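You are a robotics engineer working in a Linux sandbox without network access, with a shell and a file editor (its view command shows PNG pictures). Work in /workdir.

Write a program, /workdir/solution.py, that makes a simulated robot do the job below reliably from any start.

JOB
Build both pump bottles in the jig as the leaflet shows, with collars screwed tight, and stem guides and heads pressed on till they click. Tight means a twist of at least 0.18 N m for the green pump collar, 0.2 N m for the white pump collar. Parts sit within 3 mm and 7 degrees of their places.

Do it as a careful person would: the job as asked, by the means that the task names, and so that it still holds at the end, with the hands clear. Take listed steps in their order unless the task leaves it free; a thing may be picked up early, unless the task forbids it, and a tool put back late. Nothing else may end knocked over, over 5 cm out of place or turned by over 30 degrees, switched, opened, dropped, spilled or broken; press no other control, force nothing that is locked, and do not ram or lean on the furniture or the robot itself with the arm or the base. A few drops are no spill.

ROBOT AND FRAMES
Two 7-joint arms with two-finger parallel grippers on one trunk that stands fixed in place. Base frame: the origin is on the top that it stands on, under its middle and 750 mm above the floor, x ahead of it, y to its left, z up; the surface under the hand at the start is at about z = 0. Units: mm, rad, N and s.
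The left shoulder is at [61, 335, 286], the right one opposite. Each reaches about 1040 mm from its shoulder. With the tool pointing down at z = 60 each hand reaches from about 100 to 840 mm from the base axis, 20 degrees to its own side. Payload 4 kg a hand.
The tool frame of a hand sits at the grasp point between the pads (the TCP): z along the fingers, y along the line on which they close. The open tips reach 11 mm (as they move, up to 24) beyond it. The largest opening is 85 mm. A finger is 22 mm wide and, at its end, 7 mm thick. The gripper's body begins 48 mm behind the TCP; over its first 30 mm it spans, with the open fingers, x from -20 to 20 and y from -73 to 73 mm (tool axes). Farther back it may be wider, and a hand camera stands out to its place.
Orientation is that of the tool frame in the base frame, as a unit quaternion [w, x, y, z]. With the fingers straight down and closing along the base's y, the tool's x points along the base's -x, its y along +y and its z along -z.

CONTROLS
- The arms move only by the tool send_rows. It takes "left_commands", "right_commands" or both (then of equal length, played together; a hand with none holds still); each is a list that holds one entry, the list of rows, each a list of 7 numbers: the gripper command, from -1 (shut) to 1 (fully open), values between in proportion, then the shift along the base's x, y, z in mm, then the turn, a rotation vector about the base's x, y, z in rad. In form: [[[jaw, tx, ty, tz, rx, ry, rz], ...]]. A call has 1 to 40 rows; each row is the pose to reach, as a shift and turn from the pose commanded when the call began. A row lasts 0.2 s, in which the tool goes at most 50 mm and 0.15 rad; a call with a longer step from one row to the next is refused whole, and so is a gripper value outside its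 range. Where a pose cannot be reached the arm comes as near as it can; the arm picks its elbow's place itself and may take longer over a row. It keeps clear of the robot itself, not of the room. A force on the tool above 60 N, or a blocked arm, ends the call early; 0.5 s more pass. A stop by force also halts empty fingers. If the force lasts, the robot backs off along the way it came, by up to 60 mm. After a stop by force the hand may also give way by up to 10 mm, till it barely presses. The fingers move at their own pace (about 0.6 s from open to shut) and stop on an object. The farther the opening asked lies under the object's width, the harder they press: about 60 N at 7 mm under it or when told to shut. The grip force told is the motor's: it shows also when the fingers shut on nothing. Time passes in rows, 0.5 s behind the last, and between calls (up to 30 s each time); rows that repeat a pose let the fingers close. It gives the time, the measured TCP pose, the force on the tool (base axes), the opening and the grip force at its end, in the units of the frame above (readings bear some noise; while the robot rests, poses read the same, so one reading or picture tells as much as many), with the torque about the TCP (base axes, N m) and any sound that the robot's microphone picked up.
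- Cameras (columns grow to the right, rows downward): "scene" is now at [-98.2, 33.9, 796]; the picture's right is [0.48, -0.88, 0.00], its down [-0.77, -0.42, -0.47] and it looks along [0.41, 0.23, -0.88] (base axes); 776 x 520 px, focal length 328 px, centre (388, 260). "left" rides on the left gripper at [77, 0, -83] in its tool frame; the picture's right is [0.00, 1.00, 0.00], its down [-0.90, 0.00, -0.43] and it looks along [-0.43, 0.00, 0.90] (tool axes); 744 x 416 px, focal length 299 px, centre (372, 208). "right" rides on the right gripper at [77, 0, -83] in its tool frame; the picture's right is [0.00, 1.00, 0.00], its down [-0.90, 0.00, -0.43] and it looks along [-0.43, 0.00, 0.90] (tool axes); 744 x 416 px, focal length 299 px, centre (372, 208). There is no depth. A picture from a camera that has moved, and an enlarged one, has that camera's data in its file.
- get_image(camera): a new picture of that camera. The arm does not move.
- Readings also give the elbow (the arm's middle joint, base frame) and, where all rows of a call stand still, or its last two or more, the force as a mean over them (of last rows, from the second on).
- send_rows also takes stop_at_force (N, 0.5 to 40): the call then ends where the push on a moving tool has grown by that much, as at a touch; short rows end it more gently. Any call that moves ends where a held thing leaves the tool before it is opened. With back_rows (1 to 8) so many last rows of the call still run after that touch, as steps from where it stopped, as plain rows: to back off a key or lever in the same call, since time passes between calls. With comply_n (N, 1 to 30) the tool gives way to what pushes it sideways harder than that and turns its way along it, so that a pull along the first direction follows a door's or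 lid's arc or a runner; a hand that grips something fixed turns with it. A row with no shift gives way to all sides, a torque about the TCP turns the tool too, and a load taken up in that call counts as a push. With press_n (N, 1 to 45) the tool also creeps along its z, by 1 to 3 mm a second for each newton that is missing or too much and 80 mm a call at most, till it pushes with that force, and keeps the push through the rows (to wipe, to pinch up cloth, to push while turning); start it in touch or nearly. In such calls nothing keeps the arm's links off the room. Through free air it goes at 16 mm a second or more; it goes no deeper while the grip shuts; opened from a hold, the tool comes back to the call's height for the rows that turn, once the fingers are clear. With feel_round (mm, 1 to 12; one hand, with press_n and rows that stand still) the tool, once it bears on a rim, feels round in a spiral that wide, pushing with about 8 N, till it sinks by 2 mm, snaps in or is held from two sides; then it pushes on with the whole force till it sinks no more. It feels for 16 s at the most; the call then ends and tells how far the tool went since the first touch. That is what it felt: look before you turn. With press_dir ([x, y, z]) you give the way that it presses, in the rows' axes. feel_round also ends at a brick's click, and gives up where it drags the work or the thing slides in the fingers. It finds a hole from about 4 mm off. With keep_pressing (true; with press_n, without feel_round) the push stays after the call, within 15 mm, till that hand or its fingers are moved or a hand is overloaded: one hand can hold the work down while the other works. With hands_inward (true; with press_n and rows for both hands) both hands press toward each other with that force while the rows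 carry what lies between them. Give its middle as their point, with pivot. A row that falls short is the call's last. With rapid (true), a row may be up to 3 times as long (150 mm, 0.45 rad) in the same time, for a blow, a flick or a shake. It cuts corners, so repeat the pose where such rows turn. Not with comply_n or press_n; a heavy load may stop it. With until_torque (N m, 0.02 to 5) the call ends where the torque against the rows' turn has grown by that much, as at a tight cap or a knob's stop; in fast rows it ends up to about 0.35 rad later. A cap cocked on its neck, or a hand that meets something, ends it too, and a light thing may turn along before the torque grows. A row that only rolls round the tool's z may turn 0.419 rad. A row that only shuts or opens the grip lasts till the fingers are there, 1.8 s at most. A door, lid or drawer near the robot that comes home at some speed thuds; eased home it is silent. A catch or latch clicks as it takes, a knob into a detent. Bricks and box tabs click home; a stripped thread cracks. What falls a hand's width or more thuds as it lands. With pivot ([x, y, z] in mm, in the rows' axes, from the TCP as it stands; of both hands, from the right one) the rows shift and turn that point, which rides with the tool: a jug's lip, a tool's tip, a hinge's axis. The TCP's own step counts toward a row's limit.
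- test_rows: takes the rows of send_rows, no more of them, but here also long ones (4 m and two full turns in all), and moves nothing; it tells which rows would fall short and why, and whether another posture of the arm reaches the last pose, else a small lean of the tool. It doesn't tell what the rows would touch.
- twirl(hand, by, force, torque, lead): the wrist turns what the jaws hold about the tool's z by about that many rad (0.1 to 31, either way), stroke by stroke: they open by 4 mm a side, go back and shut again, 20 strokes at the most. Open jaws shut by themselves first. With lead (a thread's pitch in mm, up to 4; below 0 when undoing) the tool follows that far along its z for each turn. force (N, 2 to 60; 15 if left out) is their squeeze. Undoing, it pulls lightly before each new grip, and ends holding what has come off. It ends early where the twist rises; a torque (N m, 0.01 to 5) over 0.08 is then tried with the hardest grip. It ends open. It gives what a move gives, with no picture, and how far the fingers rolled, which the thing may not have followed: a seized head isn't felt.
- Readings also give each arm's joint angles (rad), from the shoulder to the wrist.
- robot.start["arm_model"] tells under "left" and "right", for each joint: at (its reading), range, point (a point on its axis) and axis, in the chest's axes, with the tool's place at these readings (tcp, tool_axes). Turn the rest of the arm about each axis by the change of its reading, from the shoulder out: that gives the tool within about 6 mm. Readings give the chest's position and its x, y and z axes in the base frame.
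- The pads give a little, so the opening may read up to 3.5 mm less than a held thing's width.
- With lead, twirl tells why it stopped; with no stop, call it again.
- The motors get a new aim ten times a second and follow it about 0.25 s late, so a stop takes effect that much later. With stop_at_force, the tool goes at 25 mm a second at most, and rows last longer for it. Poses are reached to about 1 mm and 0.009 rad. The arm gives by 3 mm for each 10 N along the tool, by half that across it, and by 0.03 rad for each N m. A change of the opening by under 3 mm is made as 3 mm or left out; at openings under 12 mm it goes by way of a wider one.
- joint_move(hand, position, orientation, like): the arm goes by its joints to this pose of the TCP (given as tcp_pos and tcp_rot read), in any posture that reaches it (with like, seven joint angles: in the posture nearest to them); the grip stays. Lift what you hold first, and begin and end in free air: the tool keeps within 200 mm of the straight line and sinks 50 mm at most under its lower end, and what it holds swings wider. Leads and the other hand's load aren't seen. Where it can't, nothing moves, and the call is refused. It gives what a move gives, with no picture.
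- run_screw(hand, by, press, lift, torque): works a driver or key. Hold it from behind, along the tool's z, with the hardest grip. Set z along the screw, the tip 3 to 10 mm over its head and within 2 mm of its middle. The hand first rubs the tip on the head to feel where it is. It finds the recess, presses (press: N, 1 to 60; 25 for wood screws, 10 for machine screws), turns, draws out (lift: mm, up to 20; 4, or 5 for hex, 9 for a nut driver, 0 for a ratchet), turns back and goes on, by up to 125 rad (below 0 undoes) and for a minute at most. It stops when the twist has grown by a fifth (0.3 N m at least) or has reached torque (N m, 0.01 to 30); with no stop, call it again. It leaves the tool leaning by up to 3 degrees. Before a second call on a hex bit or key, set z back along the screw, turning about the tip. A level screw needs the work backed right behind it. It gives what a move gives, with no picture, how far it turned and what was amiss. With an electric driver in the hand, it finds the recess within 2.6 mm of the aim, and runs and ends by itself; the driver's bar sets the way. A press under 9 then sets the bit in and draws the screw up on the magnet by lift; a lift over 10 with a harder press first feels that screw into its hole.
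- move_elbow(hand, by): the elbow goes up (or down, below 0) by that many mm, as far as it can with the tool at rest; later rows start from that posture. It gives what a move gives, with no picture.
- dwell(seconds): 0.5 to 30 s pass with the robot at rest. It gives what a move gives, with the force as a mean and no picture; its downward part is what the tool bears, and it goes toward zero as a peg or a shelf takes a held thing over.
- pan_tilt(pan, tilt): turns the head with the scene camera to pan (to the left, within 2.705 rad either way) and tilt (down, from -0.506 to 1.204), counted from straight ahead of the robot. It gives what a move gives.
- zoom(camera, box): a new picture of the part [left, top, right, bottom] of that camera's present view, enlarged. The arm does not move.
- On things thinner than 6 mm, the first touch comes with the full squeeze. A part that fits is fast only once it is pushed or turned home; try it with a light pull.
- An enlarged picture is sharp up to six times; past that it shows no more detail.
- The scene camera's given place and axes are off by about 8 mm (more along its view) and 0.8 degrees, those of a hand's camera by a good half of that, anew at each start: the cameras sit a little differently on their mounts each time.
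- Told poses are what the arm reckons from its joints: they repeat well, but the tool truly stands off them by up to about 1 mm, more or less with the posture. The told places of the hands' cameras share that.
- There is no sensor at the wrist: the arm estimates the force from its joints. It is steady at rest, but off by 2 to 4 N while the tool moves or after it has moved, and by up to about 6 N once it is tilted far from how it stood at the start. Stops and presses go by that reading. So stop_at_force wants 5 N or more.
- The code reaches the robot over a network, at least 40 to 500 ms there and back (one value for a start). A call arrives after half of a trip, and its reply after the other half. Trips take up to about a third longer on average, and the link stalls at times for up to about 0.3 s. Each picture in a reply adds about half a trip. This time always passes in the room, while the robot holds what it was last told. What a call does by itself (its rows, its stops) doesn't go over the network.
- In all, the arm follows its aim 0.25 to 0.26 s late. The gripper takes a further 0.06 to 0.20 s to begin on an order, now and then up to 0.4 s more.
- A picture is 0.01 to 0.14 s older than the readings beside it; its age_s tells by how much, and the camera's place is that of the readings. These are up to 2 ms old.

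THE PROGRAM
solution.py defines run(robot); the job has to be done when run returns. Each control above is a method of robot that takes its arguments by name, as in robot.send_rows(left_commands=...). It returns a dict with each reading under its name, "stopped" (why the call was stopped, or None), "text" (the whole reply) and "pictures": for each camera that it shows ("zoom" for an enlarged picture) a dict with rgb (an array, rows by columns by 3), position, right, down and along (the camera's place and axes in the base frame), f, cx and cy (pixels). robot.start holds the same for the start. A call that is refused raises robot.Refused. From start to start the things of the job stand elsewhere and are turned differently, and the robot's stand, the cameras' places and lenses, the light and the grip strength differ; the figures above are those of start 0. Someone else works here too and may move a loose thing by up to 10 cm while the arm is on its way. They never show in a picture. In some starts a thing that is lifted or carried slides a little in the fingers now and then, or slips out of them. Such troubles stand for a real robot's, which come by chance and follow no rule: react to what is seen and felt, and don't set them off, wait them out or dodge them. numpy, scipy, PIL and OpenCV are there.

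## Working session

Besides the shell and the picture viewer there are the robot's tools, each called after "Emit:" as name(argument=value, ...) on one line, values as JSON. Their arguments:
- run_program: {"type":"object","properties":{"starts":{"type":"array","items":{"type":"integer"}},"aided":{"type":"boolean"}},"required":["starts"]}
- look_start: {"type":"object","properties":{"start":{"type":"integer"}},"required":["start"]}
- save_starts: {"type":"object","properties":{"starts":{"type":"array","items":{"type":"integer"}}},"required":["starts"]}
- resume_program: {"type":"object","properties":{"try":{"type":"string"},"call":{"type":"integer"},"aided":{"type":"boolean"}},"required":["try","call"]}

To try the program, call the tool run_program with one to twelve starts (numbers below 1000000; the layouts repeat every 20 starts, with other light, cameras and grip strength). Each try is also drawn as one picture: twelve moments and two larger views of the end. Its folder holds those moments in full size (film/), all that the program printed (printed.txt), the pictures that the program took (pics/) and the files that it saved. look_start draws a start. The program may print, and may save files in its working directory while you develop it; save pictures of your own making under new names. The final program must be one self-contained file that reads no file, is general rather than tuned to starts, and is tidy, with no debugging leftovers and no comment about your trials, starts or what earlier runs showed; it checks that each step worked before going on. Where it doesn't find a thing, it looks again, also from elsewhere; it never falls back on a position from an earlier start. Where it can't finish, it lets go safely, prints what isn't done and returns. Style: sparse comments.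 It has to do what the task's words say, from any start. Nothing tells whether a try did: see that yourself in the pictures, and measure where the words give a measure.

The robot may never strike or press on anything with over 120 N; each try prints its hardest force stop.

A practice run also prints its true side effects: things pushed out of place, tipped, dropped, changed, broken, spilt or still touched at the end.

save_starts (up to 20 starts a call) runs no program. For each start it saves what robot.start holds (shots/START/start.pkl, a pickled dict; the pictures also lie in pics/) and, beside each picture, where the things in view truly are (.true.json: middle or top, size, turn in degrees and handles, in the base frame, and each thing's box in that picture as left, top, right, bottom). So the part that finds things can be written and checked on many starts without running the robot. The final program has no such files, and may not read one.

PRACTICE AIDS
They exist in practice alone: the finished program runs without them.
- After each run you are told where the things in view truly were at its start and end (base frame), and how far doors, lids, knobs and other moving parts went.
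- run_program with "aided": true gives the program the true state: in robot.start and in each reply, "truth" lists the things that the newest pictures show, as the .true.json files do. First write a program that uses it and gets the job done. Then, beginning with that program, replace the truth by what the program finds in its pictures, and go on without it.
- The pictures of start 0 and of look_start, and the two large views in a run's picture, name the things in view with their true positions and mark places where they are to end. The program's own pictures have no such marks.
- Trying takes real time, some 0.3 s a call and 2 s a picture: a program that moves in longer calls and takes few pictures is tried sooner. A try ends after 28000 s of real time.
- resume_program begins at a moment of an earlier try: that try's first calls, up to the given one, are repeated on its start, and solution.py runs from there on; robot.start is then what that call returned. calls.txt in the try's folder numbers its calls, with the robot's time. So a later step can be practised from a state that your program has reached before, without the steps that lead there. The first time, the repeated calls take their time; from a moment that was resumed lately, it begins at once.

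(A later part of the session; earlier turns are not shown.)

```bash
cd /workdir && cat src/e_arm.py src/c_parts.py
```

```text
# ---------------------------------------------------------------- one arm and its camera

CAMERA_PLACE = vec(76.5, 0, -83)
TOOL_DOWN = np.diag([-1., 1., -1.])
PARKED = vec(0, -.42, 0, 1.35, 0, .95, 0)
SWIVELS = 0., -.45, .45
ALL_ROUND = np.arange(16) * np.pi / 8


class Arm:
    """One hand; p and R are the pose that it is commanded to."""

    def __init__(self, robot, side, readings):
        self.robot, self.side, self.readings = robot, side, readings
        self.opening, self.held, self.failed = self.gap, None, []
        self.resync()
        picture = robot.start['pictures'][side]
        self.mount = self.R.T @ View(picture).axes
        self.lens = picture['f'], vec(picture['cx'], picture['cy'])
        self.correction, self.cast = np.zeros(6), np.zeros(3)
        self.first_view, self.first_gap = self.view(picture), self.gap

    @property
    def gap(self):
        return float(self.read('finger_gap'))

    def read(self, name):
        return np.array(self.readings[f'{self.side}_{name}'], float)

    def joints(self):
        return self.read('joint angles') * JOINT_SIGNS[self.side]

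    def measured(self):
        return self.read('tcp_pos'), Rotation.from_quat(np.roll(self.read('tcp_rot'), -1)).as_matrix()

    def resync(self):
        self.p, self.R = self.measured()

    def call(self, control, **arguments):
        reply = getattr(self.robot, control)(**arguments)
        self.readings.update(reply)
        return reply

    def rows(self, steps, **options):
        """Sends rows of shift and turn; returns the reply."""
        jaw = float(np.clip(self.opening / 42.5 - 1, -1, 1))
        reply = self.call('send_rows', **{self.side + '_commands': [[[jaw, *map(float, s)] for s in steps]]}, **options)
        if reply['stopped'] or 'press_n' in options:
            self.resync()
        else:
            self.p, self.R = self.p + steps[-1][:3], turn(steps[-1][3:]) @ self.R
        return reply

    def line(self, p, R=None, step=40., **options):
        """Goes straight to a pose; returns why it stopped short, if it did."""
        change = np.r_[p - self.p, np.zeros(3) if R is None else rotvec(R @ self.R.T)]
        count = int(np.clip(np.ceil(max(norm(change[:3]) / step, norm(change[3:]) / .12)), 1, 39))
        return self.rows(np.outer(np.minimum(np.arange(1, count + 2) / count, 1), change), **options)['stopped']

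    def move(self, p, R=None):
        """Goes straight through free air."""
        stopped = self.line(p, R, 30.)
        if stopped or norm(self.read('tcp_pos') - p) > 6:
            self.resync()
            raise Trouble(f"the {self.side} hand did not get through ({stopped or 'it fell short'})")

    def touch(self, p, step):
        """Goes straight on, slowly, till it meets something; returns whether it did."""
        start, R, way = self.p, self.R, unit(p - self.p)
        if not self.line(p, step=step, stop_at_force=7):
            return False
        self.p, self.R = start + way * ((self.p - start) @ way), R
        return True

    def grip(self, opening):
        self.opening = opening
        self.rows(np.zeros((2, 6)))

    def ease(self):
        """Rises till the hand bears on nothing."""
        for _ in range(5):
            push = self.read('ft_force')[2]
            if push < 4:
                break
            self.line(self.p + .3 * push * UP)

    def holds(self):
        return self.held is not None and abs(self.gap - self.held.kind.width) < 3.5

    def holding(self):
        """The held part where it is now."""
        if not self.holds():
            raise Trouble(f'the {self.held} is not between the fingers')
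        return self.held.carried(*self.measured())

    def hold(self):
        """The tool's place and axes in the held part's frame."""
        return -self.held.R.T @ self.held.foot, self.held.R.T

    def pose_for(self, foot, axes):
        """The tool's pose that gives the held part this foot and these axes; a round part keeps its roll."""
        R = axes @ self.held.R.T if self.held.kind is HEAD else swing(self.R @ self.held.R[:, 2], axes[:, 2]) @ self.R
        return foot - R @ self.held.foot, R

    def release(self):
        """Lets go of the held part and returns it."""
        self.ease()
        part, self.held = self.holding(), None
        self.grip(part.kind.width + 10)
        return part

    def jump(self, p, R, u):
        """Goes by the joints, to the posture nearest to u."""
        quaternion = np.roll(Rotation.from_matrix(R).as_quat(), 1)
        reply = self.call('joint_move', hand=self.side, position=p.tolist(), orientation=quaternion.tolist(),
                          like=(u * JOINT_SIGNS[self.side]).tolist())
        self.p, self.R = p, R
        if reply['stopped']:
            self.resync()
            raise Trouble(f"the {self.side} arm was stopped on its way ({reply['stopped']})")

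    def look(self, X):
        """An enlarged picture that takes in the points X."""
        f, middle = self.lens
        q = (X - self.p - self.R @ CAMERA_PLACE) @ self.R @ self.mount
        uv = np.clip(q[:, :2] / np.maximum(q[:, 2:], 1) * f + middle, 0, 2 * middle)
        half = middle * np.clip((np.ptp(uv, axis=0) / 2 / middle).max(), 1 / 6, 1)
        centre = np.clip((uv.min(0) + uv.max(0)) / 2, half, 2 * middle - half)
        reply = self.call('zoom', camera=self.side, box=np.r_[centre - half, centre + half].tolist())
        return self.view(reply['pictures']['zoom'])

    def view(self, picture):
        view = View(picture, cast=self.cast)
        p, R = self.read('tcp_pos'), view.axes @ self.mount.T
        view.hand, view.told = (p, R), (p + R @ CAMERA_PLACE, view.axes)
        view.screens = finger_boxes(p, R, self.gap)
        view.correct(self.correction)
        view.index = len(self.robot.log) - 1  #dbg
        return view

    def spheres(self, p, R, elbow, wrist, gap, load=None):
        """The hand, the arm and a load as spheres, for each pose."""
        hand, radii = hand_spheres(gap)
        if load:
            hand, radii = (np.concatenate(pair) for pair in zip((hand, radii), load.spheres()))
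        links, link_radii = arm_spheres(self.side, elbow, wrist)
        return np.concatenate([p[..., None, :] + hand @ R.swapaxes(-1, -2), links], -2), np.r_[radii, link_radii]

    def solids(self):
        wrist = self.p - HAND * self.R[:, 2]
        X, radii = self.spheres(self.p, self.R, self.read('elbow'), wrist, self.gap)
        return [ball(x, r + 10) for x, r in zip(X, radii)] + [ball(self.p, self.gap / 2 + 25)]

    def postures(self, p, R, gap, solids, swivels=SWIVELS):
        """For each swivel and pose: joint angles, the margin to the arm's limits and the room round hand and arm."""
        results = []
        for swivel in swivels:
            u, margin = inverse(self.side, p, R, swivel)
            room = np.full(len(p), -1.)
            ok = margin > 0
            if ok.any():
                room[ok] = clearance(*self.spheres(*forward(self.side, u[ok]), gap), solids)
            results.append((u, margin, room))
        return [np.array(column) for column in zip(*results)]

    def all_paths(self, stops, R, gap, solids, swivels=SWIVELS):
        """For each swivel and each straight path through stops (count, n, 3): the postures along it, and its cost."""
        stops = np.concatenate([stops[:1]] + [[(a + b) / 2, b] for a, b in zip(stops, stops[1:])])
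        shape = len(swivels), *stops.shape[:2]
        u, margin, room = self.postures(stops.reshape(-1, 3), np.tile(R, (len(stops), 1, 1)), gap, solids, swivels)
        u, margin, room = u.reshape(*shape, 7), margin.reshape(shape).min(1), room.reshape(shape).min(1)
        return u, (awkwardness(u).max(1) + .5 * np.abs(swivels)[:, None] + np.maximum(20 - margin, 0) / 10 + tightness(room)
                   + 99 * ((margin < 2) | (abs(np.diff(u, axis=1)).max((1, 3)) > .9)))

    def paths(self, stops, R, gap, solids):
        """The best first posture for each path, and its cost."""
        u, cost = self.all_paths(stops, R, gap, solids)
        return u[cost.argmin(0), 0, np.arange(len(R))], cost.min(0)

    def room_on_way(self, stops, solids):
        """By how much the swings through these postures are roomier than they need be."""
        u = np.concatenate([a + np.linspace(0, 1, 25)[:, None] * (b - a) for a, b in zip(stops, stops[1:])])
        p, R, elbow, wrist = forward(self.side, u)
        tips = p[:, None] + finger_points(self.gap) @ R.swapaxes(-1, -2)
        room = np.minimum(clearance(*self.spheres(p, R, elbow, wrist, self.gap, self.held), solids),
                          clearance(tips, 5, solids))
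        return room.min() - min(14, room[0] - 2, max(room[-1], -6) - 2)

    def routes(self, start, end, solids):
        """The free ways between two postures, as lists of postures to pass; the direct one first."""
        def toward_park(u, share):
            return u + share * (np.r_[PARKED[:6], u[6]] - u)
        middle = (start + end) / 2
        detours = np.random.default_rng(0).normal(size=(150, 7)) * np.outer(np.linspace(.05, .5, 150), [1, 1, 0, 1, 0, 1, 0])
        ways = [[]] + [[u] for u in middle + detours if .4 < u[3] < 2.4 and abs(u[5]) < 1.9]
        ways += [[toward_park(start, share), toward_park(end, share)] for share in (.15, .3, .6)] + [[toward_park(middle, 1)]]
        narrow = []
        for way in ways:
            room = self.room_on_way([start, *way, end], solids)
            if room >= 0:
                yield way
            elif room > -10:
                narrow.append((room, way))
        yield from (way for _, way in sorted(narrow, key=lambda pair: -pair[0]))

    def travel(self, p, R, u, solids):
        """Goes by the joints to a pose; returns False if there is no way."""
        for _ in range(3):
            start = self.joints()
            for way in islice(self.routes(start, u, solids), 12):
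                try:
                    for via in way:
                        self.jump(*forward(self.side, via)[:2], via)
                    self.jump(p, R, u)
                    return True
                except self.robot.Refused as refusal:
                    note('refused', refusal)  #dbg
                    if abs(self.joints() - start).max() > .01:
                        break
            else:
                break
        return False

    def parked(self):
        return abs(self.joints() - PARKED)[:6].max() < .2

    def park(self, solids):
        u = np.r_[PARKED[:6], np.clip(self.joints()[6], -2, 2)]
        if not self.parked() and not self.travel(*forward(self.side, u)[:2], u, solids):
            raise Trouble(f'the {self.side} arm cannot get out of the way')

    def vantage(self, target, distance, side, rolls, solids, slants=(2, 15, 28, 40)):
        """Brings the camera to look at a target from about the given side (a unit vector), with about one of the rolls."""
        azimuths = np.arange(12 if any(slants) else 1) * np.pi / 6
        azimuth, slant, roll = grid(azimuths, np.radians(slants), ALL_ROUND).reshape(-1, 3).T
        out = heading(azimuth) * np.sin(slant)[:, None] + UP * np.cos(slant)[:, None]
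        R = swing(UP, out) @ about(2, roll) @ np.diag([1., -1., -1.]) @ about(0, -.22) @ self.mount.T
        p = target + distance * out - R @ (CAMERA_PLACE + self.mount @ self.correction[:3])
        u, margin, room = self.postures(p, R, self.gap, solids)
        cost = (3 * norm(out - side) + abs(wrap(np.subtract.outer(roll, rolls))).min(1) + .15 * abs(u - self.joints()).max(-1)
                + awkwardness(u) + .3 * np.abs(SWIVELS)[:, None] + 99 * ((margin < 12) | (room < 15)))
        for k, i in zip(*cheapest(cost, 30)):
            if self.travel(p[i], R[i], u[k, i], solids):
                return
        raise Trouble(f'the {self.side} camera cannot get a view')
# ---------------------------------------------------------------- the parts

CIRCLE = heading(np.linspace(0, 2 * np.pi, 48, endpoint=False))


def lathe(*profile):
    """Points of a convex solid of revolution, from pairs of height and radius."""
    return np.concatenate([r * CIRCLE + z * UP for z, r in profile])


@dataclass(eq=False)
class Kind:
    """A shape in its own frame: the origin at its foot, z along its axis, x along a spout."""
    name: str
    pieces: list        # convex, for its outline
    rods: list          # from, to and radius, for keeping clear of it
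    width: float        # between the fingers
    levels: tuple       # how low the fingers may come on it, the best first
    top: float          # how high it has that width
    slants: tuple       # of the hand against its axis
    entry: float        # its foot's height over the table where it may first touch the pump,
    rest: float         # where it is put down
    seat: float         # and where it ends
    mouth: float = 0.

    def __post_init__(self):
        self.height = max(piece[:, 2].max() for piece in self.pieces)


SPOUT = np.array([(x, side * y, z) for x, y, low, high in ((8, 8.3, 18.5, 21), (17, 5.3, 18, 21.5), (36.8, 2.5, 17.2, 20))
                  for side in (-1, 1) for z in (low, high)])
SPHERE = [(4.4 - 4.4 * np.cos(a), 4.4 * np.sin(a)) for a in np.linspace(.2, np.pi - .2, 9)]

SQUARE, ANY = (0, .2), (0, .25, .5, .8, 1.08, 1.32, 1.57)

BOTTLE = Kind('bottle', [lathe((0, 26), (3, 29), (88, 29), (95, 26.5), (100, 21), (104, 12)), lathe((104, 12), (122, 12))],
              [(0, 94, 29), (94, 103, 24), (103, 122, 12)], 24, (106.5, 110), 122, ANY, 36, 8, 8, 12)
CHAMBER = Kind('chamber', [lathe((0, 3), (57, 3)), lathe((57, 4.2), (62.5, 4.2)), lathe((62.5, 4.2), (72, 9.8), (126, 9.8)),
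                           lathe((113, 12), (116, 12))], [(0, 62, 4), (62, 126, 9.8), (113, 116, 12)],
               19.6, (117.5,), 126, ANY, 70, 17, 17, 8.2)
BALL = Kind('ball', [lathe(*SPHERE)], [(0, 8.8, 4.4)], 8.8, (2,), 8.8, (0,), 146, 84.6, 84.6)
SPRING = Kind('spring', [lathe((.5, 6.8), (29.5, 6.8))], [(0, 30, 6.8)], 13.6, (15, 18, 12, 8.5), 30, ANY, 146, 90, 90)
PISTON = Kind('piston', [lathe((0, 4), (45, 4)), lathe((6, 7.8), (16.5, 7.8)), lathe((45, 3.2), (54, 3.2))],
              [(0, 54, 4), (6, 16.5, 7.8)], 8, (31.5, 35, 26, 20), 45, ANY, 145, 114, 114, 2)
COLLAR = Kind('collar', [lathe((0, 14.65), (17, 14.65), (18.5, 13.5))], [(0, 18.5, 14.6)],
              29.1, (6, 9.5), 17, SQUARE, 146, 121, 114.5, 10.3)
GUIDE = Kind('guide', [lathe((0, 11.8), (11, 11.8), (12, 10.9))], [(0, 12, 11.8)], 23.6, (4, 6), 11.5, SQUARE, 171, 135, 134, 4.4)
HEAD = Kind('head', [lathe((0, 5.4), (8.5, 5.4)), lathe((8.5, 10.8), (18, 10.8)), lathe((18.4, 12.2), (21, 11.1), (22, 6)),
                     SPOUT[:8], SPOUT[4:]], [(0, 8.5, 5.4), (8.5, 22, 12)], 24, (11, 14.5), 21, SQUARE, 171, 166, 159.5)
SOCKET = Kind('socket', [lathe((0, RING_RADIUS))], [], 0, (), 0, (), 0, JIG_TOP, JIG_TOP)
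ORDER = BOTTLE, CHAMBER, BALL, SPRING, PISTON, COLLAR, GUIDE, HEAD
RACK_TOP, CHAMBER_BARE, MOUTH = 128., 113., 143.
BOARD_TOP, BALL_FOOT, HEAD_FOOT, CHAMBER_FOOT = 6., 13.1, 12., 15.


class Part:
    """A part, or a guess at one; its outline counts only from the height bare upward."""

    def __init__(self, kind, colour, foot=np.zeros(3), R=np.eye(3), bare=0.):
        self.kind, self.colour, self.foot, self.R, self.bare = kind, colour, foot, R, bare
        self.score = 0.

    def __str__(self):
        return f'{self.colour} {self.kind.name}' if self.colour in ('blue', 'brown', 'green', 'white') else self.kind.name

    def at(self, height):
        return self.foot + height * self.R[:, 2]

    def middle(self):
        return self.at((self.kind.height + self.bare) / 2)

    def points(self):
        P = np.concatenate(self.kind.pieces)
        return self.foot + P[P[:, 2] >= self.bare] @ self.R.T

    def lowest(self):
        return self.foot[2] + (np.concatenate(self.kind.pieces) @ self.R[2]).min()

    def solids(self):
        rods = [Rod(self.at(low), self.at(high), r) for low, high, r in self.kind.rods]
        if self.kind is HEAD:
            rods.append(Rod(self.at(19), self.at(18) + 37 * self.R[:, 0], 4.5))
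        return rods

    def spheres(self):
        rows = [(*self.at(h), r + 2) for low, high, r in self.kind.rods for h in np.linspace(low + r / 2, high, 2 + int((high - low) / 25))]
        rows = np.array(rows + [(*self.at(19) + 28 * self.R[:, 0], 11)] * (self.kind is HEAD))
        return rows[:, :3], rows[:, 3]

    def carried(self, p, R):
        """A copy, taken from the frame at p with axes R into the outer one."""
        return Part(self.kind, self.colour, p + R @ self.foot, R @ self.R)

    def flipped(self):
        return Part(self.kind, self.colour, self.at(self.kind.height), self.R @ about(0, np.pi))

    def screens(self):
        """Boxes that stand for it where it hides something."""
        boxes = [Box(self.at((low + high) / 2), self.R, (.9 * r, .9 * r, (high - low) / 2)) for low, high, r in self.kind.rods]
        return boxes + ([Box(self.at(19) + 23 * self.R[:, 0], self.R, (14, 6, 3))] if self.kind is HEAD else [])

    def outline(self, view, screens=()):
        """Points on its visible outline, their pixels, outward normals, and which of them rim its mouth."""
        clouds = [self.foot + piece @ self.R.T for piece in self.kind.pieces]
        if self.kind.mouth and (view.eye - self.at(self.kind.height)) @ self.R[:, 2] > 30:
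            clouds.append(self.at(self.kind.height) + self.kind.mouth * CIRCLE @ self.R.T)
        hulls = []
        for X in clouds:
            uv = view.project(X)
            order = cv2.convexHull(uv.astype(np.float32), returnPoints=False)[:, 0]
            order = np.r_[order, order[0]]
            step = np.diff(uv[order], axis=0)
            hulls.append((X[order], uv[order], unit(step[:, ::-1] * vec(1, -1)), np.r_[0, np.cumsum(norm(step))]))
        scale, rows = view.scale(self.middle()), []
        spacing = scale * (1 + (self.kind.height - self.bare) / 50)
        for k, (X, uv, normals, run) in enumerate(hulls):
            at = np.arange(spacing / 2, run[-1], spacing)
            edge = np.searchsorted(run, at) - 1
            share = ((at - run[edge]) / np.diff(run)[edge])[:, None]
            points = X[edge] + share * (X[edge + 1] - X[edge])
            pixels, inner = view.project(points), k == len(self.kind.pieces)
            keep = (points - self.foot) @ self.R[:, 2] >= self.bare - .1
            for j, (_, corners, outward, _) in enumerate(hulls[:len(self.kind.pieces)]):
                if j != k and not inner:
                    keep &= (pixels @ outward.T - (corners[:-1] * outward).sum(1)).max(1) > .4 * scale
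            rows.append((points[keep], pixels[keep], normals[edge][keep], np.full(keep.sum(), inner)))
        X, uv, n, inner = (np.concatenate(column) for column in zip(*rows))
        keep = view.shows(uv, 1.5 * scale)
        beside = X + .7 * n @ view.axes[:, :2].T
        for screen in (*view.screens, *screens):
            if norm(np.cross(screen.centre - view.eye, unit(self.middle() - view.eye))) < screen.size + self.kind.height / 2 + 30:
                keep &= ~screen.hides(view.eye, beside)
        return X[keep], uv[keep], n[keep], inner[keep]
```

```bash
cd /workdir && cat src/d_fit.py src/b_view.py
```

```text
# ---------------------------------------------------------------- matching parts to pictures

def ramp(values, zero, one):
    return np.clip((values - zero) / (one - zero), 0, 1)


def blurred(image, sigma):
    return cv2.GaussianBlur(image, (0, 0), max(sigma, .6))


def closed(image, reach):
    return cv2.morphologyEx(image, cv2.MORPH_CLOSE, np.ones((2 * int(reach) + 1,) * 2, np.uint8))


def develop(view, X):
    """Adds a view's tones, and maps of how well each pixel suits each colour of part near X."""
    scale = view.scale(X)
    view.tones = (tones(blurred(view.rgb.astype(np.float32), .1 * scale)) - view.cast).astype(np.float32)
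    bright, red, blue = np.moveaxis(blurred(view.tones, .4 * scale), -1, 0)
    warm = red - blue
    green = ramp(-red - blue, .03, .11) * ramp(warm, .1, -.1)
    board = warm[(warm > -.36) & (warm < -.17) & (green < .1)]
    board = np.median(board) if board.size > warm.size / 20 else -.27
    light = view.tones[..., 0]
    ripple = blurred(abs(light - cv2.medianBlur(np.uint8(light * 40), 2 * int(1.5 * scale + .5) + 1) / np.float32(40)), 1.2 * scale)

    def paler(zero, one):
        return ramp(warm, board + zero, board + one) * ramp(warm, .35, .15) * (1 - green)
    pale = paler(.04, .1)
    white = np.maximum(pale, closed(pale, 7 * scale) * paler(.02, .06))
    steel = closed(paler(-.03, .03), 1.8 * scale) * ramp(ripple, .016, .032)
    wood = np.median(bright[warm > .4]) if (warm > .4).any() else 0
    view.maps = {'green': green, 'white': white, 'cream': pale, 'steel': steel, 'blue': ramp(warm, -.3, -.42),
                 'brown': ramp(warm, -.1, .1) * ramp(bright - wood, .1, .4), 'not wood': ramp(warm, .35, .05)}
    return view


def find_edges(view, part, uv, normals, inner, reach, fine):
    """How far outward of each outline pixel the picture's edge lies (mm), and how plain it is (0 to 1)."""
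    scale = view.scale(part.middle())
    blur = max(.8 / scale, reach / 7) if fine else max(reach / 5, 1 / scale)
    step = blur / 1.5
    offsets = np.arange(-round(reach / step) - 3, round(reach / step) + 4) * step
    line = uv[:, None] + normals[:, None] * scale * offsets[:, None]
    slope = 3.8 * ndimage.gaussian_filter1d(sample(view.tones if fine else view.maps[part.colour], line), 1.5, 1, 1, mode='nearest')
    response = np.tanh(norm(slope * vec(1, 3, 3)) / .6) if fine else -slope * ~inner[:, None]
    shift, _ = strongest(response * np.exp(-.7 * (offsets / reach) ** 2), offsets)
    at = np.clip(np.round((shift - offsets[0]) / step).astype(int), 0, len(offsets) - 1)
    return shift, ramp(response[np.arange(len(uv)), at], .1, .6)


def moved(part, change):
    """A copy shifted by change[:3] and turned about its middle by change[3:]."""
    new, R, middle = copy.copy(part), turn(change[3:]), part.middle()
    new.foot, new.R = middle + change[:3] + R @ (part.foot - middle), R @ part.R
    return new


def difference(part, other):
    """The change that takes other to part; a roll about a round part's axis does not count."""
    R = part.R @ other.R.T if part.kind is HEAD else swing(other.R[:, 2], part.R[:, 2])
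    return np.r_[part.middle() - other.middle(), rotvec(R)]


def leeway(shift, tilt, roll=None, axes=np.eye(3)):
    """The stiffness that holds a fit near a guess which may be off by these spreads along and about the axes."""
    spread = np.r_[np.broadcast_to(shift, 3), np.broadcast_to(tilt, 2), roll or np.max(tilt)]
    frame = np.kron(np.eye(2), axes)
    return frame @ np.diag(spread ** -2.) @ frame.T


FREE = leeway(30, 2.)
COARSE, FINE = (6, 6, 4, 4, 3, 2.5, 2), (1.5, 1.2, 1, .8, .8)


def fit(guess, views, screens=(), stiffness=FREE, coarse=COARSE, fine=FINE):
    """Moves a guess till its outline lies on the edges in the views."""
    part = guess
    if guess.kind is SPRING and coarse:
        coarse, fine = (*coarse, 2, 2, 2), ()
    if guess.kind is BOTTLE:
        coarse, fine = (), (*(1.5 * reach for reach in coarse), *fine)
    for k, reach in enumerate((*coarse, *fine)):
        A, b = stiffness + leeway(2 * reach, .1 * reach), -stiffness @ difference(part, guess)
        for view in views:
            X, uv, normals, inner = part.outline(view, screens)
            if len(X) < 5:
                continue
            shift, weight = find_edges(view, part, uv, normals, inner, reach, k >= len(coarse))
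            weight = weight / (1 + (2 * shift / reach) ** 2) * (8 / reach) ** 2 / 10
            across = np.c_[normals, -(normals * (uv - view.middle)).sum(1) / view.f] @ view.axes.T
            J = np.c_[across, np.cross(X - part.middle(), across)]
            A, b = A + (J.T * weight) @ J, b + J.T @ (weight * shift)
        part = moved(part, np.linalg.solve(A, b))
        if part.kind is not HEAD:
            part.R = swing(guess.R[:, 2], part.R[:, 2]) @ guess.R
    return part


def edge_scores(parts, views, screens, changes):
    """For many small changes of the parts' poses at once, how well their outlines lie on edges (0 to 1)."""
    total, count = 0, 1e-9
    for view in views:
        scale = view.scale(parts[0].middle())
        smooth = blurred(view.tones, .2 * scale)
        for part in parts:
            X, _, normals, _ = part.outline(view, screens)
            if len(X):
                uv = view.project(part.middle() + changes[:, None, :3] + (X - part.middle()) @ turn(changes[:, 3:]).swapaxes(1, 2))
                step = normals * max(.4 * scale, 1)
                contrast = norm((sample(smooth, uv + step) - sample(smooth, uv - step)) * vec(1, 3, 3))
                total, count = total + np.tanh(contrast / .3).sum(1), count + len(X)
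    return total / count + np.zeros(len(changes))


def level_shift(parts, views, screens, reach):
    """The level shift that lays the parts' outlines best on edges, and how well they lie there."""
    shift = np.zeros(6)
    for span in (np.arange(-reach, reach + .1, .4), np.linspace(-.4, .4, 9)):
        changes = shift + grid(span, span, *[[0]] * 4).reshape(-1, 6)
        scores = edge_scores(parts, views, screens, changes)
        shift = changes[np.argmax(scores - .004 * norm(changes))]
    return shift[:3], scores.max()


def relocated(part, views, screens):
    """Where a part in a pump is seen to be, and how well its outline lies there."""
    ways = np.zeros((1, 6))
    if part.kind is HEAD:
        ways = np.outer(np.arange(-8, 9), vec(0, 0, 0, 0, 0, .04))
    span = np.arange(-3, 3.1, .5)
    changes = (grid(span, span, np.arange(-3, 6.1, 1.), *[[0]] * 3).reshape(-1, 1, 6) + ways).reshape(-1, 6)
    scores = edge_scores([part], views, screens, changes)
    best = changes[np.argmax(scores - .006 * norm(changes))]
    return fit(moved(part, best), views, screens, leeway(1, .02, .05), ()), scores.max()


def glint(kind, view, axis):
    """How bright the bore is where a ball or a spring would shine in it, against the chamber's rim."""
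    def rings(z, *radii):
        return view.rectified(vec(*axis, z) + np.multiply.outer(radii, CIRCLE)).sum(-1)
    inside = rings(89, 3.2, 3.6, 4).mean() if kind is BALL else np.percentile(rings(95, 6.2, 6.6, 7), 40)
    return inside / np.median(rings(MOUTH, 9))


def in_hand(expected, view):
    """Where a held part is; it can only have slid or turned along the pads."""
    R = view.hand[1]
    x, z, pitch = grid(np.arange(-3, 3.1, .5), np.arange(-4, 10.1, .5), np.arange(-10, 11) * .03 * (expected.kind is not BALL)).reshape(-1, 3).T
    changes = np.c_[np.outer(x, R[:, 0]) + np.outer(z, R[:, 2]), np.outer(pitch, R[:, 1])]
    scores = edge_scores([expected], [view], (), changes)
    best = np.argmax(scores - .012 * abs(x) - .008 * abs(z) - .25 * abs(pitch))
    slid = scores[best] > scores[(abs(x) < 1.1) & (abs(z) < 1.1) & (abs(pitch) < .04)].max() + .08
    guess = moved(expected, changes[best] * slid)
    part = fit(guess, [view], (), leeway(vec(1, .4, 1.5) if slid else vec(.3, .3, .3), vec(.004, .04 if slid else .006), .02, R), (), (1.5, 1, .8, .8))
    note('   in hand', slid, np.r_[x[best], z[best], pitch[best]], round(scores[best], 2), difference(part, expected) @ np.kron(np.eye(2), R))  #dbg
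    return part


def support(part, views, screens=()):
    """For each view, how well the part's colour fills its outline and ends there, and how many points tell."""
    scores, counts = [], []
    for view in views:
        X, uv, normals, inner = part.outline(view, screens)
        uv, out = uv[~inner], normals[~inner] * view.scale(part.middle())
        values = sample(view.maps[part.colour], uv[:, None] + out[:, None] * vec(-2.5, -1.2, 1.3, 2.5)[:, None]) if len(uv) else np.zeros((1, 4))
        scores.append(np.maximum(values[:, :2].mean(1) - values[:, 2:].mean(1), 0).mean())
        counts.append(len(uv))
    return vec(*scores), vec(*counts)


def sharpness(part, views, screens=()):
    """For each view, the share of the outline that lies on an edge."""
    shares = []
    for view in views:
        X, uv, normals, inner = part.outline(view, screens)
        shift, weight = find_edges(view, part, uv, normals, inner, 1.5, True) if len(uv) else (np.zeros(1), np.zeros(1))
        shares.append((weight * ramp(abs(shift), 1, .4)).mean())
    return vec(*shares)


def rating(part, views, screens=()):
    """From 0 to 1, how well the views bear a part out."""
    scores, counts = support(part, views, screens)
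    if part.kind in (BOTTLE, BALL):
        X = part.middle() + .6 * (part.points() - part.middle())
        scores = ramp(vec(*[sample(view.maps[part.colour], view.project(X)).mean() for view in views]), 0, .3)
        scores = scores * sharpness(part, views, screens)
    elif part.kind is not SPRING:
        scores = np.sqrt(scores * sharpness(part, views, screens))
    weights = ramp(counts / max(counts.max(), 30), .15, .6)
    return scores @ weights / max(weights.sum(), min(len(views), 2))


# ---------------------------------------------------------------- searching a space for parts

VOXEL = 2.


def hull(views, colour, X):
    """How far the views agree that each point has the colour."""
    values = []
    for view in views:
        uv = view.project(X)
        values.append(np.where(view.shows(uv), sample(view.maps[colour], uv), np.float32(2)))
    values = np.sort(values, 0)
    return np.where(values[1] < 2, (values[0] + values[1]) / 2, 0)


def attitudes(kind, steepest):
    rings = [(0, 1), (.4, 6), (.8, 12), (1.2, 16), (1.57, 16), (2.2, 8), (3.1, 1)]
    axes = np.array([heading(2 * np.pi * k / count) * np.sin(slant) + UP * np.cos(slant)
                     for slant, count in rings if slant <= steepest for k in range(count)])
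    rolls = about(2, np.arange(16 if kind is HEAD else 1) * np.pi / 8)
    return (swing(UP, axes)[:, None] @ rolls).reshape(-1, 3, 3)


def stencil(model):
    """Points in a part and points just round it, from its middle, and their weights."""
    X = model.middle() + np.random.default_rng(0).uniform(-1, 1, (60000, 3)) * max(model.kind.height - model.bare, 64) * .65
    X, hollow = X[X[:, 2] > model.bare], model.kind.mouth * (model.kind is COLLAR)
    depth = clearance(X[:, None], 0, model.solids())
    within, round_it = X[(depth < -.5) & (norm(X[:, :2]) > hollow)][:40], X[(depth > 2.5) & (depth < 5.5)][:60]
    return np.r_[within, round_it] - model.middle(), np.r_[np.ones(len(within)) / len(within), -np.ones(len(round_it)) / len(round_it)]


def candidates(model, volume, low, steepest, count):
    """The poses at which a part's shape best suits a volume of its colour, well apart from each other."""
    points, weights = stencil(model)
    border = int(norm(points).max() / VOXEL) + 2
    padded = np.pad(volume, border).astype(np.float32)
    strides = np.array(padded.strides) // padded.itemsize
    places = 2 * np.argwhere(ndimage.maximum_filter(volume, 11 if model.kind is COLLAR else 3)[::2, ::2, ::2] > .45)
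    if not len(places):
        return
    turns, at = attitudes(model.kind, steepest), (places + border) @ strides
    scores = np.array([padded.ravel()[at[:, None] + np.round(points @ R.T / VOXEL).astype(int) @ strides] @ weights for R in turns])
    for _ in range(count):
        k, i = np.unravel_index(scores.argmax(), scores.shape)
        if scores[k, i] < .15:
            return
        yield Part(model.kind, model.colour, low + VOXEL * places[i] - turns[k] @ model.middle(), turns[k], model.bare)
        pointer = turns[:, :, 0 if model.kind is HEAD else 2]
        alike = pointer @ pointer[k] > (-2 if model.kind is SPRING else .5)
        scores[np.ix_(alike, norm(places - places[i]) * VOXEL < max(13, model.kind.width * .8))] = 0


def at_rest(part, views, screens):
    """A fitted part, and the poses near it in which it would stand or lie exactly on a level."""
    axis, kind = part.R[:, 2], part.kind
    exact = [UP] * bool(lean(axis) < .6 or kind is BALL)
    exact += [unit(axis * vec(1, 1, 0))] * bool(abs(axis[2]) < .3 and kind in (BOTTLE, SPRING, COLLAR, GUIDE))
    levels = vec(0, BOARD_TOP, JIG_TOP, *{HEAD: [HEAD_FOOT], CHAMBER: [CHAMBER_FOOT], BALL: [BALL_FOOT]}.get(kind, []))
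    yield part, -.07 - .1 * (lean(axis) < .15)
    for way in exact:
        guess = fit(moved(part, np.r_[0, 0, 0, rotvec(swing(axis, way))]), views, screens, leeway(3, .002, .3), coarse=(2,))
        rise = min(levels - guess.lowest(), key=abs)
        if abs(rise) < 5:
            yield fit(moved(guess, vec(0, 0, rise, 0, 0, 0)), views, screens, leeway(vec(3, 3, .02), .001, .3), coarse=(2,)), 0


def refined(part, views, screens):
    """A closer fit of a part whose height and tilt are known fairly well."""
    exact = abs(np.sin(2 * lean(part.R[:, 2]))) < .02
    stiffness = leeway(vec(4, 4, .02 if exact else 1), .001 if exact else .06, .15)
    if part.kind is SPRING:
        return fit(part, views, screens, stiffness)
    return fit(moved(part, np.r_[level_shift([part], views, screens, 5)[0], 0, 0, 0]), views, screens, stiffness, ())


def overlap(part, other):
    return clearance(np.array([part.at(h) for h in np.linspace(part.bare, part.kind.height, 7)[1:-1]]), 0, other.solids()) < 2


def search(wanted, views, low, high, solids, screens, tumbled):
    """Looks for the wanted parts (models at the origin) in a box of space; returns those that it finds."""
    X = grid(*[np.arange(a, b, VOXEL) for a, b in zip(low, high)]).astype(np.float32)
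    volumes, found = {}, []
    for model in {str(model): model for model in wanted}.values():
        if model.colour not in volumes:
            volume = volumes[model.colour] = hull(views, model.colour, X)
            volume[volume > 0] *= clearance(X[volume > 0][:, None], 0, solids, 4) > 1.5
        guesses = [*candidates(model, volumes[model.colour], low, 0, 6)]
        if tumbled or model.kind in (SPRING, PISTON):
            guesses += candidates(model, volumes[model.colour], low, 3.2 if tumbled else 1.6, 8)
        elif model.kind in (COLLAR, GUIDE, HEAD):
            guesses += [moved(guess, np.r_[0, 0, 0, .4 * way]) for guess in guesses[:2] for way in CIRCLE[::8]]
        for guess in guesses:
            for part, doubt in at_rest(fit(guess, views, screens), views, screens):
                part.score = rating(part, views, screens) * (part.lowest() > -3) + doubt
                found.append(part)
    chosen = []
    for part in sorted(found, key=lambda part: -part.score + .3 * (part.kind is SPRING)):
        needed = sum(str(model) == str(part) for model in wanted) - sum(str(other) == str(part) for other in chosen)
        if needed and part.score > .45 and not any(overlap(part, other) or overlap(other, part) for other in chosen):
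            chosen.append(part)
    search.found = found  #dbg
    return chosen


# ---------------------------------------------------------------- pictures

class View:
    """A picture with its camera's corrected place and axes."""

    def __init__(self, picture, cast=np.zeros(3)):
        self.rgb = np.asarray(picture['rgb'])
        self.height, self.width = self.rgb.shape[:2]
        self.f = picture['f']
        self.middle = vec(picture['cx'] - .5, picture['cy'] - .5)
        axes = np.stack([picture['right'], picture['down'], picture['along']], 1)
        self.told = vec(*picture['position']), Rotation.from_matrix(axes).as_matrix()
        self.eye, self.axes = self.told
        self.cast, self.hand, self.screens = cast, None, []

    def correct(self, correction):
        place, axes = self.told
        self.eye, self.axes = place + axes @ correction[:3], axes @ turn(correction[3:] / 100)

    def project(self, X):
        q = (X - self.eye) @ self.axes
        return q[..., :2] / np.maximum(q[..., 2:], 1) * self.f + self.middle

    def scale(self, X):
        """Pixels to the millimetre at X."""
        return self.f / np.maximum((X - self.eye) @ self.axes[:, 2], 1)

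    def rays(self, uv):
        return np.concatenate([(uv - self.middle) / self.f, np.ones(uv.shape[:-1] + (1,))], -1) @ self.axes.T

    def on_plane(self, uv, z):
        ray = self.rays(uv)
        return self.eye + ray * ((z - self.eye[2]) / ray[..., 2:])

    def shows(self, uv, border=3):
        return ((uv > border) & (uv < vec(self.width, self.height) - 1 - border)).all(-1)

    def rectified(self, X):
        return sample(self.rgb, self.project(X)).astype(np.float32)


def sample(image, uv):
    flat = uv.reshape(-1, 2).astype(np.float32)
    count = len(flat)
    flat = np.pad(flat, ((0, -count % 512), (0, 0))).reshape(-1, 512, 2)
    values = cv2.remap(image, flat, None, cv2.INTER_LINEAR, borderMode=cv2.BORDER_REPLICATE)
    return values.reshape(-1, *image.shape[2:])[:count].reshape(uv.shape[:-1] + image.shape[2:])


def tones(rgb):
    """Log brightness, redness and blueness."""
    r, g, b = np.moveaxis(np.log(rgb.astype(np.float32) + 8), -1, 0)
    return np.stack([(r + g + b) / 3, r - g, b - g], -1)


def strongest(values, offsets):
    """Where each row of values peaks, between the samples, and how high; the ends do not count."""
    rows, index = np.arange(len(values)), values[:, 1:-1].argmax(1) + 1
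    a, b, c = (values[rows, index + k] for k in (-1, 0, 1))
    place = index + np.clip(.5 * (a - c) / np.minimum(a - 2 * b + c, -1e-9), -1, 1)
    return np.interp(place, np.arange(len(offsets)), offsets), b * (b >= np.maximum(a, c))


def bright_edge(view, X, toward, reach):
    """Pixels near the points X where the picture turns brighter toward the given side, and which points have one."""
    offsets = np.linspace(-reach, reach, 61)
    bright = view.rectified(X[:, None] + toward[:, None] * offsets[:, None]).sum(-1)
    shift, strength = strongest(ndimage.gaussian_filter1d(bright, 3, axis=1, order=1, mode='nearest'), offsets)
    uv = view.project(X + toward * shift[:, None])
    return uv, view.shows(uv) & (strength > .5 * np.median(strength))


# ---------------------------------------------------------------- the jig and the room round it

JIG_TOP, RING_RADIUS, SOCKET_SPACING = 32., 40., 94.


def find_rings(view, centre, reach, step):
    """Rough centres of the blue and the orange ring, or None."""
    span = np.arange(-reach, reach, step)
    X = grid(centre[0] + span, centre[1] + span, [JIG_TOP])[:, :, 0]
    rgb = view.rectified(X)
    blue = (rgb[..., 2] - rgb[..., 0]) / (rgb.sum(-1) + 30) * view.shows(view.project(X))
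    radius = norm(grid(*[np.arange(-(48 // step), 48 // step + 1) * step] * 2))
    band, round_it = (abs(radius - 36.5) < 3), (abs(radius - 44) < 2.5) | (abs(radius - 29.5) < 2)
    kernel = (band / band.sum() - round_it / round_it.sum()).astype(np.float32)
    response = cv2.filter2D(blue.astype(np.float32), -1, kernel)

    def peaks(r):
        at = np.argwhere((r == ndimage.maximum_filter(r, 7)) & (r > .025))
        return [(r[i, j], X[i, j]) for i, j in at]
    pairs = [(min(a, b), A, B) for a, A in peaks(response) for b, B in peaks(-response)
             if abs(norm(A - B) - SOCKET_SPACING) < 7]
    return np.array(max(pairs, key=lambda pair: pair[0])[1:]) if pairs else None


def ring_edge(view, centre):
    """Pixels on the outer edge of a coloured ring."""
    rays = heading(np.linspace(0, 2 * np.pi, 90, endpoint=False))
    uv, found = bright_edge(view, centre + RING_RADIUS * rays, rays, 3.)
    return uv[found]


def pad_misfit(view, gap):
    """Finds two sharp edges on each fingertip; returns a function that tells how far off the camera sees them."""
    p, R = view.hand
    rows = [(side * (gap / 2 + 1.35), z, side, 0) for side in (-1, 1) for z in np.linspace(8, 34, 12)]
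    rows += [(side * (gap / 2 + y), 37.4, 0, 1) for side in (-1, 1) for y in np.linspace(2.7, 5.7, 10)]
    X = p + np.array([(PAD_HALF, y, tip_reach(gap) - z) for y, z, _, _ in rows]) @ R.T
    toward = np.array([(0, y, z) for _, _, y, z in rows]) @ R.T
    uv, found = bright_edge(view, X, toward, 2.5)

    def misfit(correction):
        view.correct(correction)
        return 8 * ((view.eye - X) * unit(np.cross(view.rays(uv), np.cross(toward, R[:, 0])))).sum(1)[found]
    return misfit


def fit_rings(views, edges, rough, correction=None, more=lambda correction: []):
    """Socket centres from the rings' edges; without a correction given, the camera's is fitted too."""
    blue, orange = rough

    def sockets(x):
        return vec(x[0], x[1], JIG_TOP) + np.outer([.5, -.5], SOCKET_SPACING * heading(x[2]))

    def misfit(x):
        parts = [[4 * (x[3] - RING_RADIUS)]]
        if correction is None:
            parts += [x[4:] / vec(8, 8, 12, 1, 1, 1), more(x[4:])]
        for view, rings in zip(views, edges):
            view.correct(x[4:] if correction is None else correction)
            parts += [norm(view.on_plane(uv, JIG_TOP) - c) - x[3] for uv, c in zip(rings, sockets(x))]
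        return np.concatenate(parts)
    x = np.r_[(blue + orange)[:2] / 2, np.arctan2(*(blue - orange)[1::-1]), RING_RADIUS, np.zeros(6 * (correction is None))]
    for scale in (2., .5):
        x = least_squares(misfit, x, loss='soft_l1', f_scale=scale).x
    return sockets(x), x[4:], np.median(abs(misfit(x)))


def best_border(view, score, origins, directions, length):
    """Of the given lines on the table, the one across which score rises most (toward the line's left)."""
    along = np.linspace(*length, 60)[:, None]
    best = -np.inf, None, None
    for direction in directions:
        left = np.cross(UP, direction)
        line = origins[:, None, None] + (along * direction)[:, None] + vec(-11, -5, 5, 11)[:, None] * left
        values = score(tones(view.rectified(line)))
        rise = np.maximum(values[..., 2:].min(-1) - values[..., :2].max(-1), 0).mean(1)
        rise = ndimage.gaussian_filter1d(rise, 1.5)
        best = max(best, (rise.max(), origins[rise.argmax()], left), key=lambda b: b[0])
    return best


def room_borders(view, jig):
    """The foot lines of the wall and of the leaflet, each as a point and the way into it."""
    def not_wood(t):
        return 1 - np.clip((t[..., 1] - t[..., 2] - .3) / .2, 0, 1)
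    foot = vec(jig[0], jig[1], 0)
    wall = best_border(view, not_wood, foot + np.outer(np.arange(250, 600, 2), [0, 1, 0]),
                       heading(np.radians(np.arange(-4, 5))), (100, 480))
    leaflet = best_border(view, lambda t: not_wood(t) * (t[..., 0] > 4.2), foot + np.outer(np.arange(150, 450, 2), [1, 0, 0]),
                          heading(np.radians(np.arange(-110, -69, 2))), (-90, 230))
    return wall, leaflet
```

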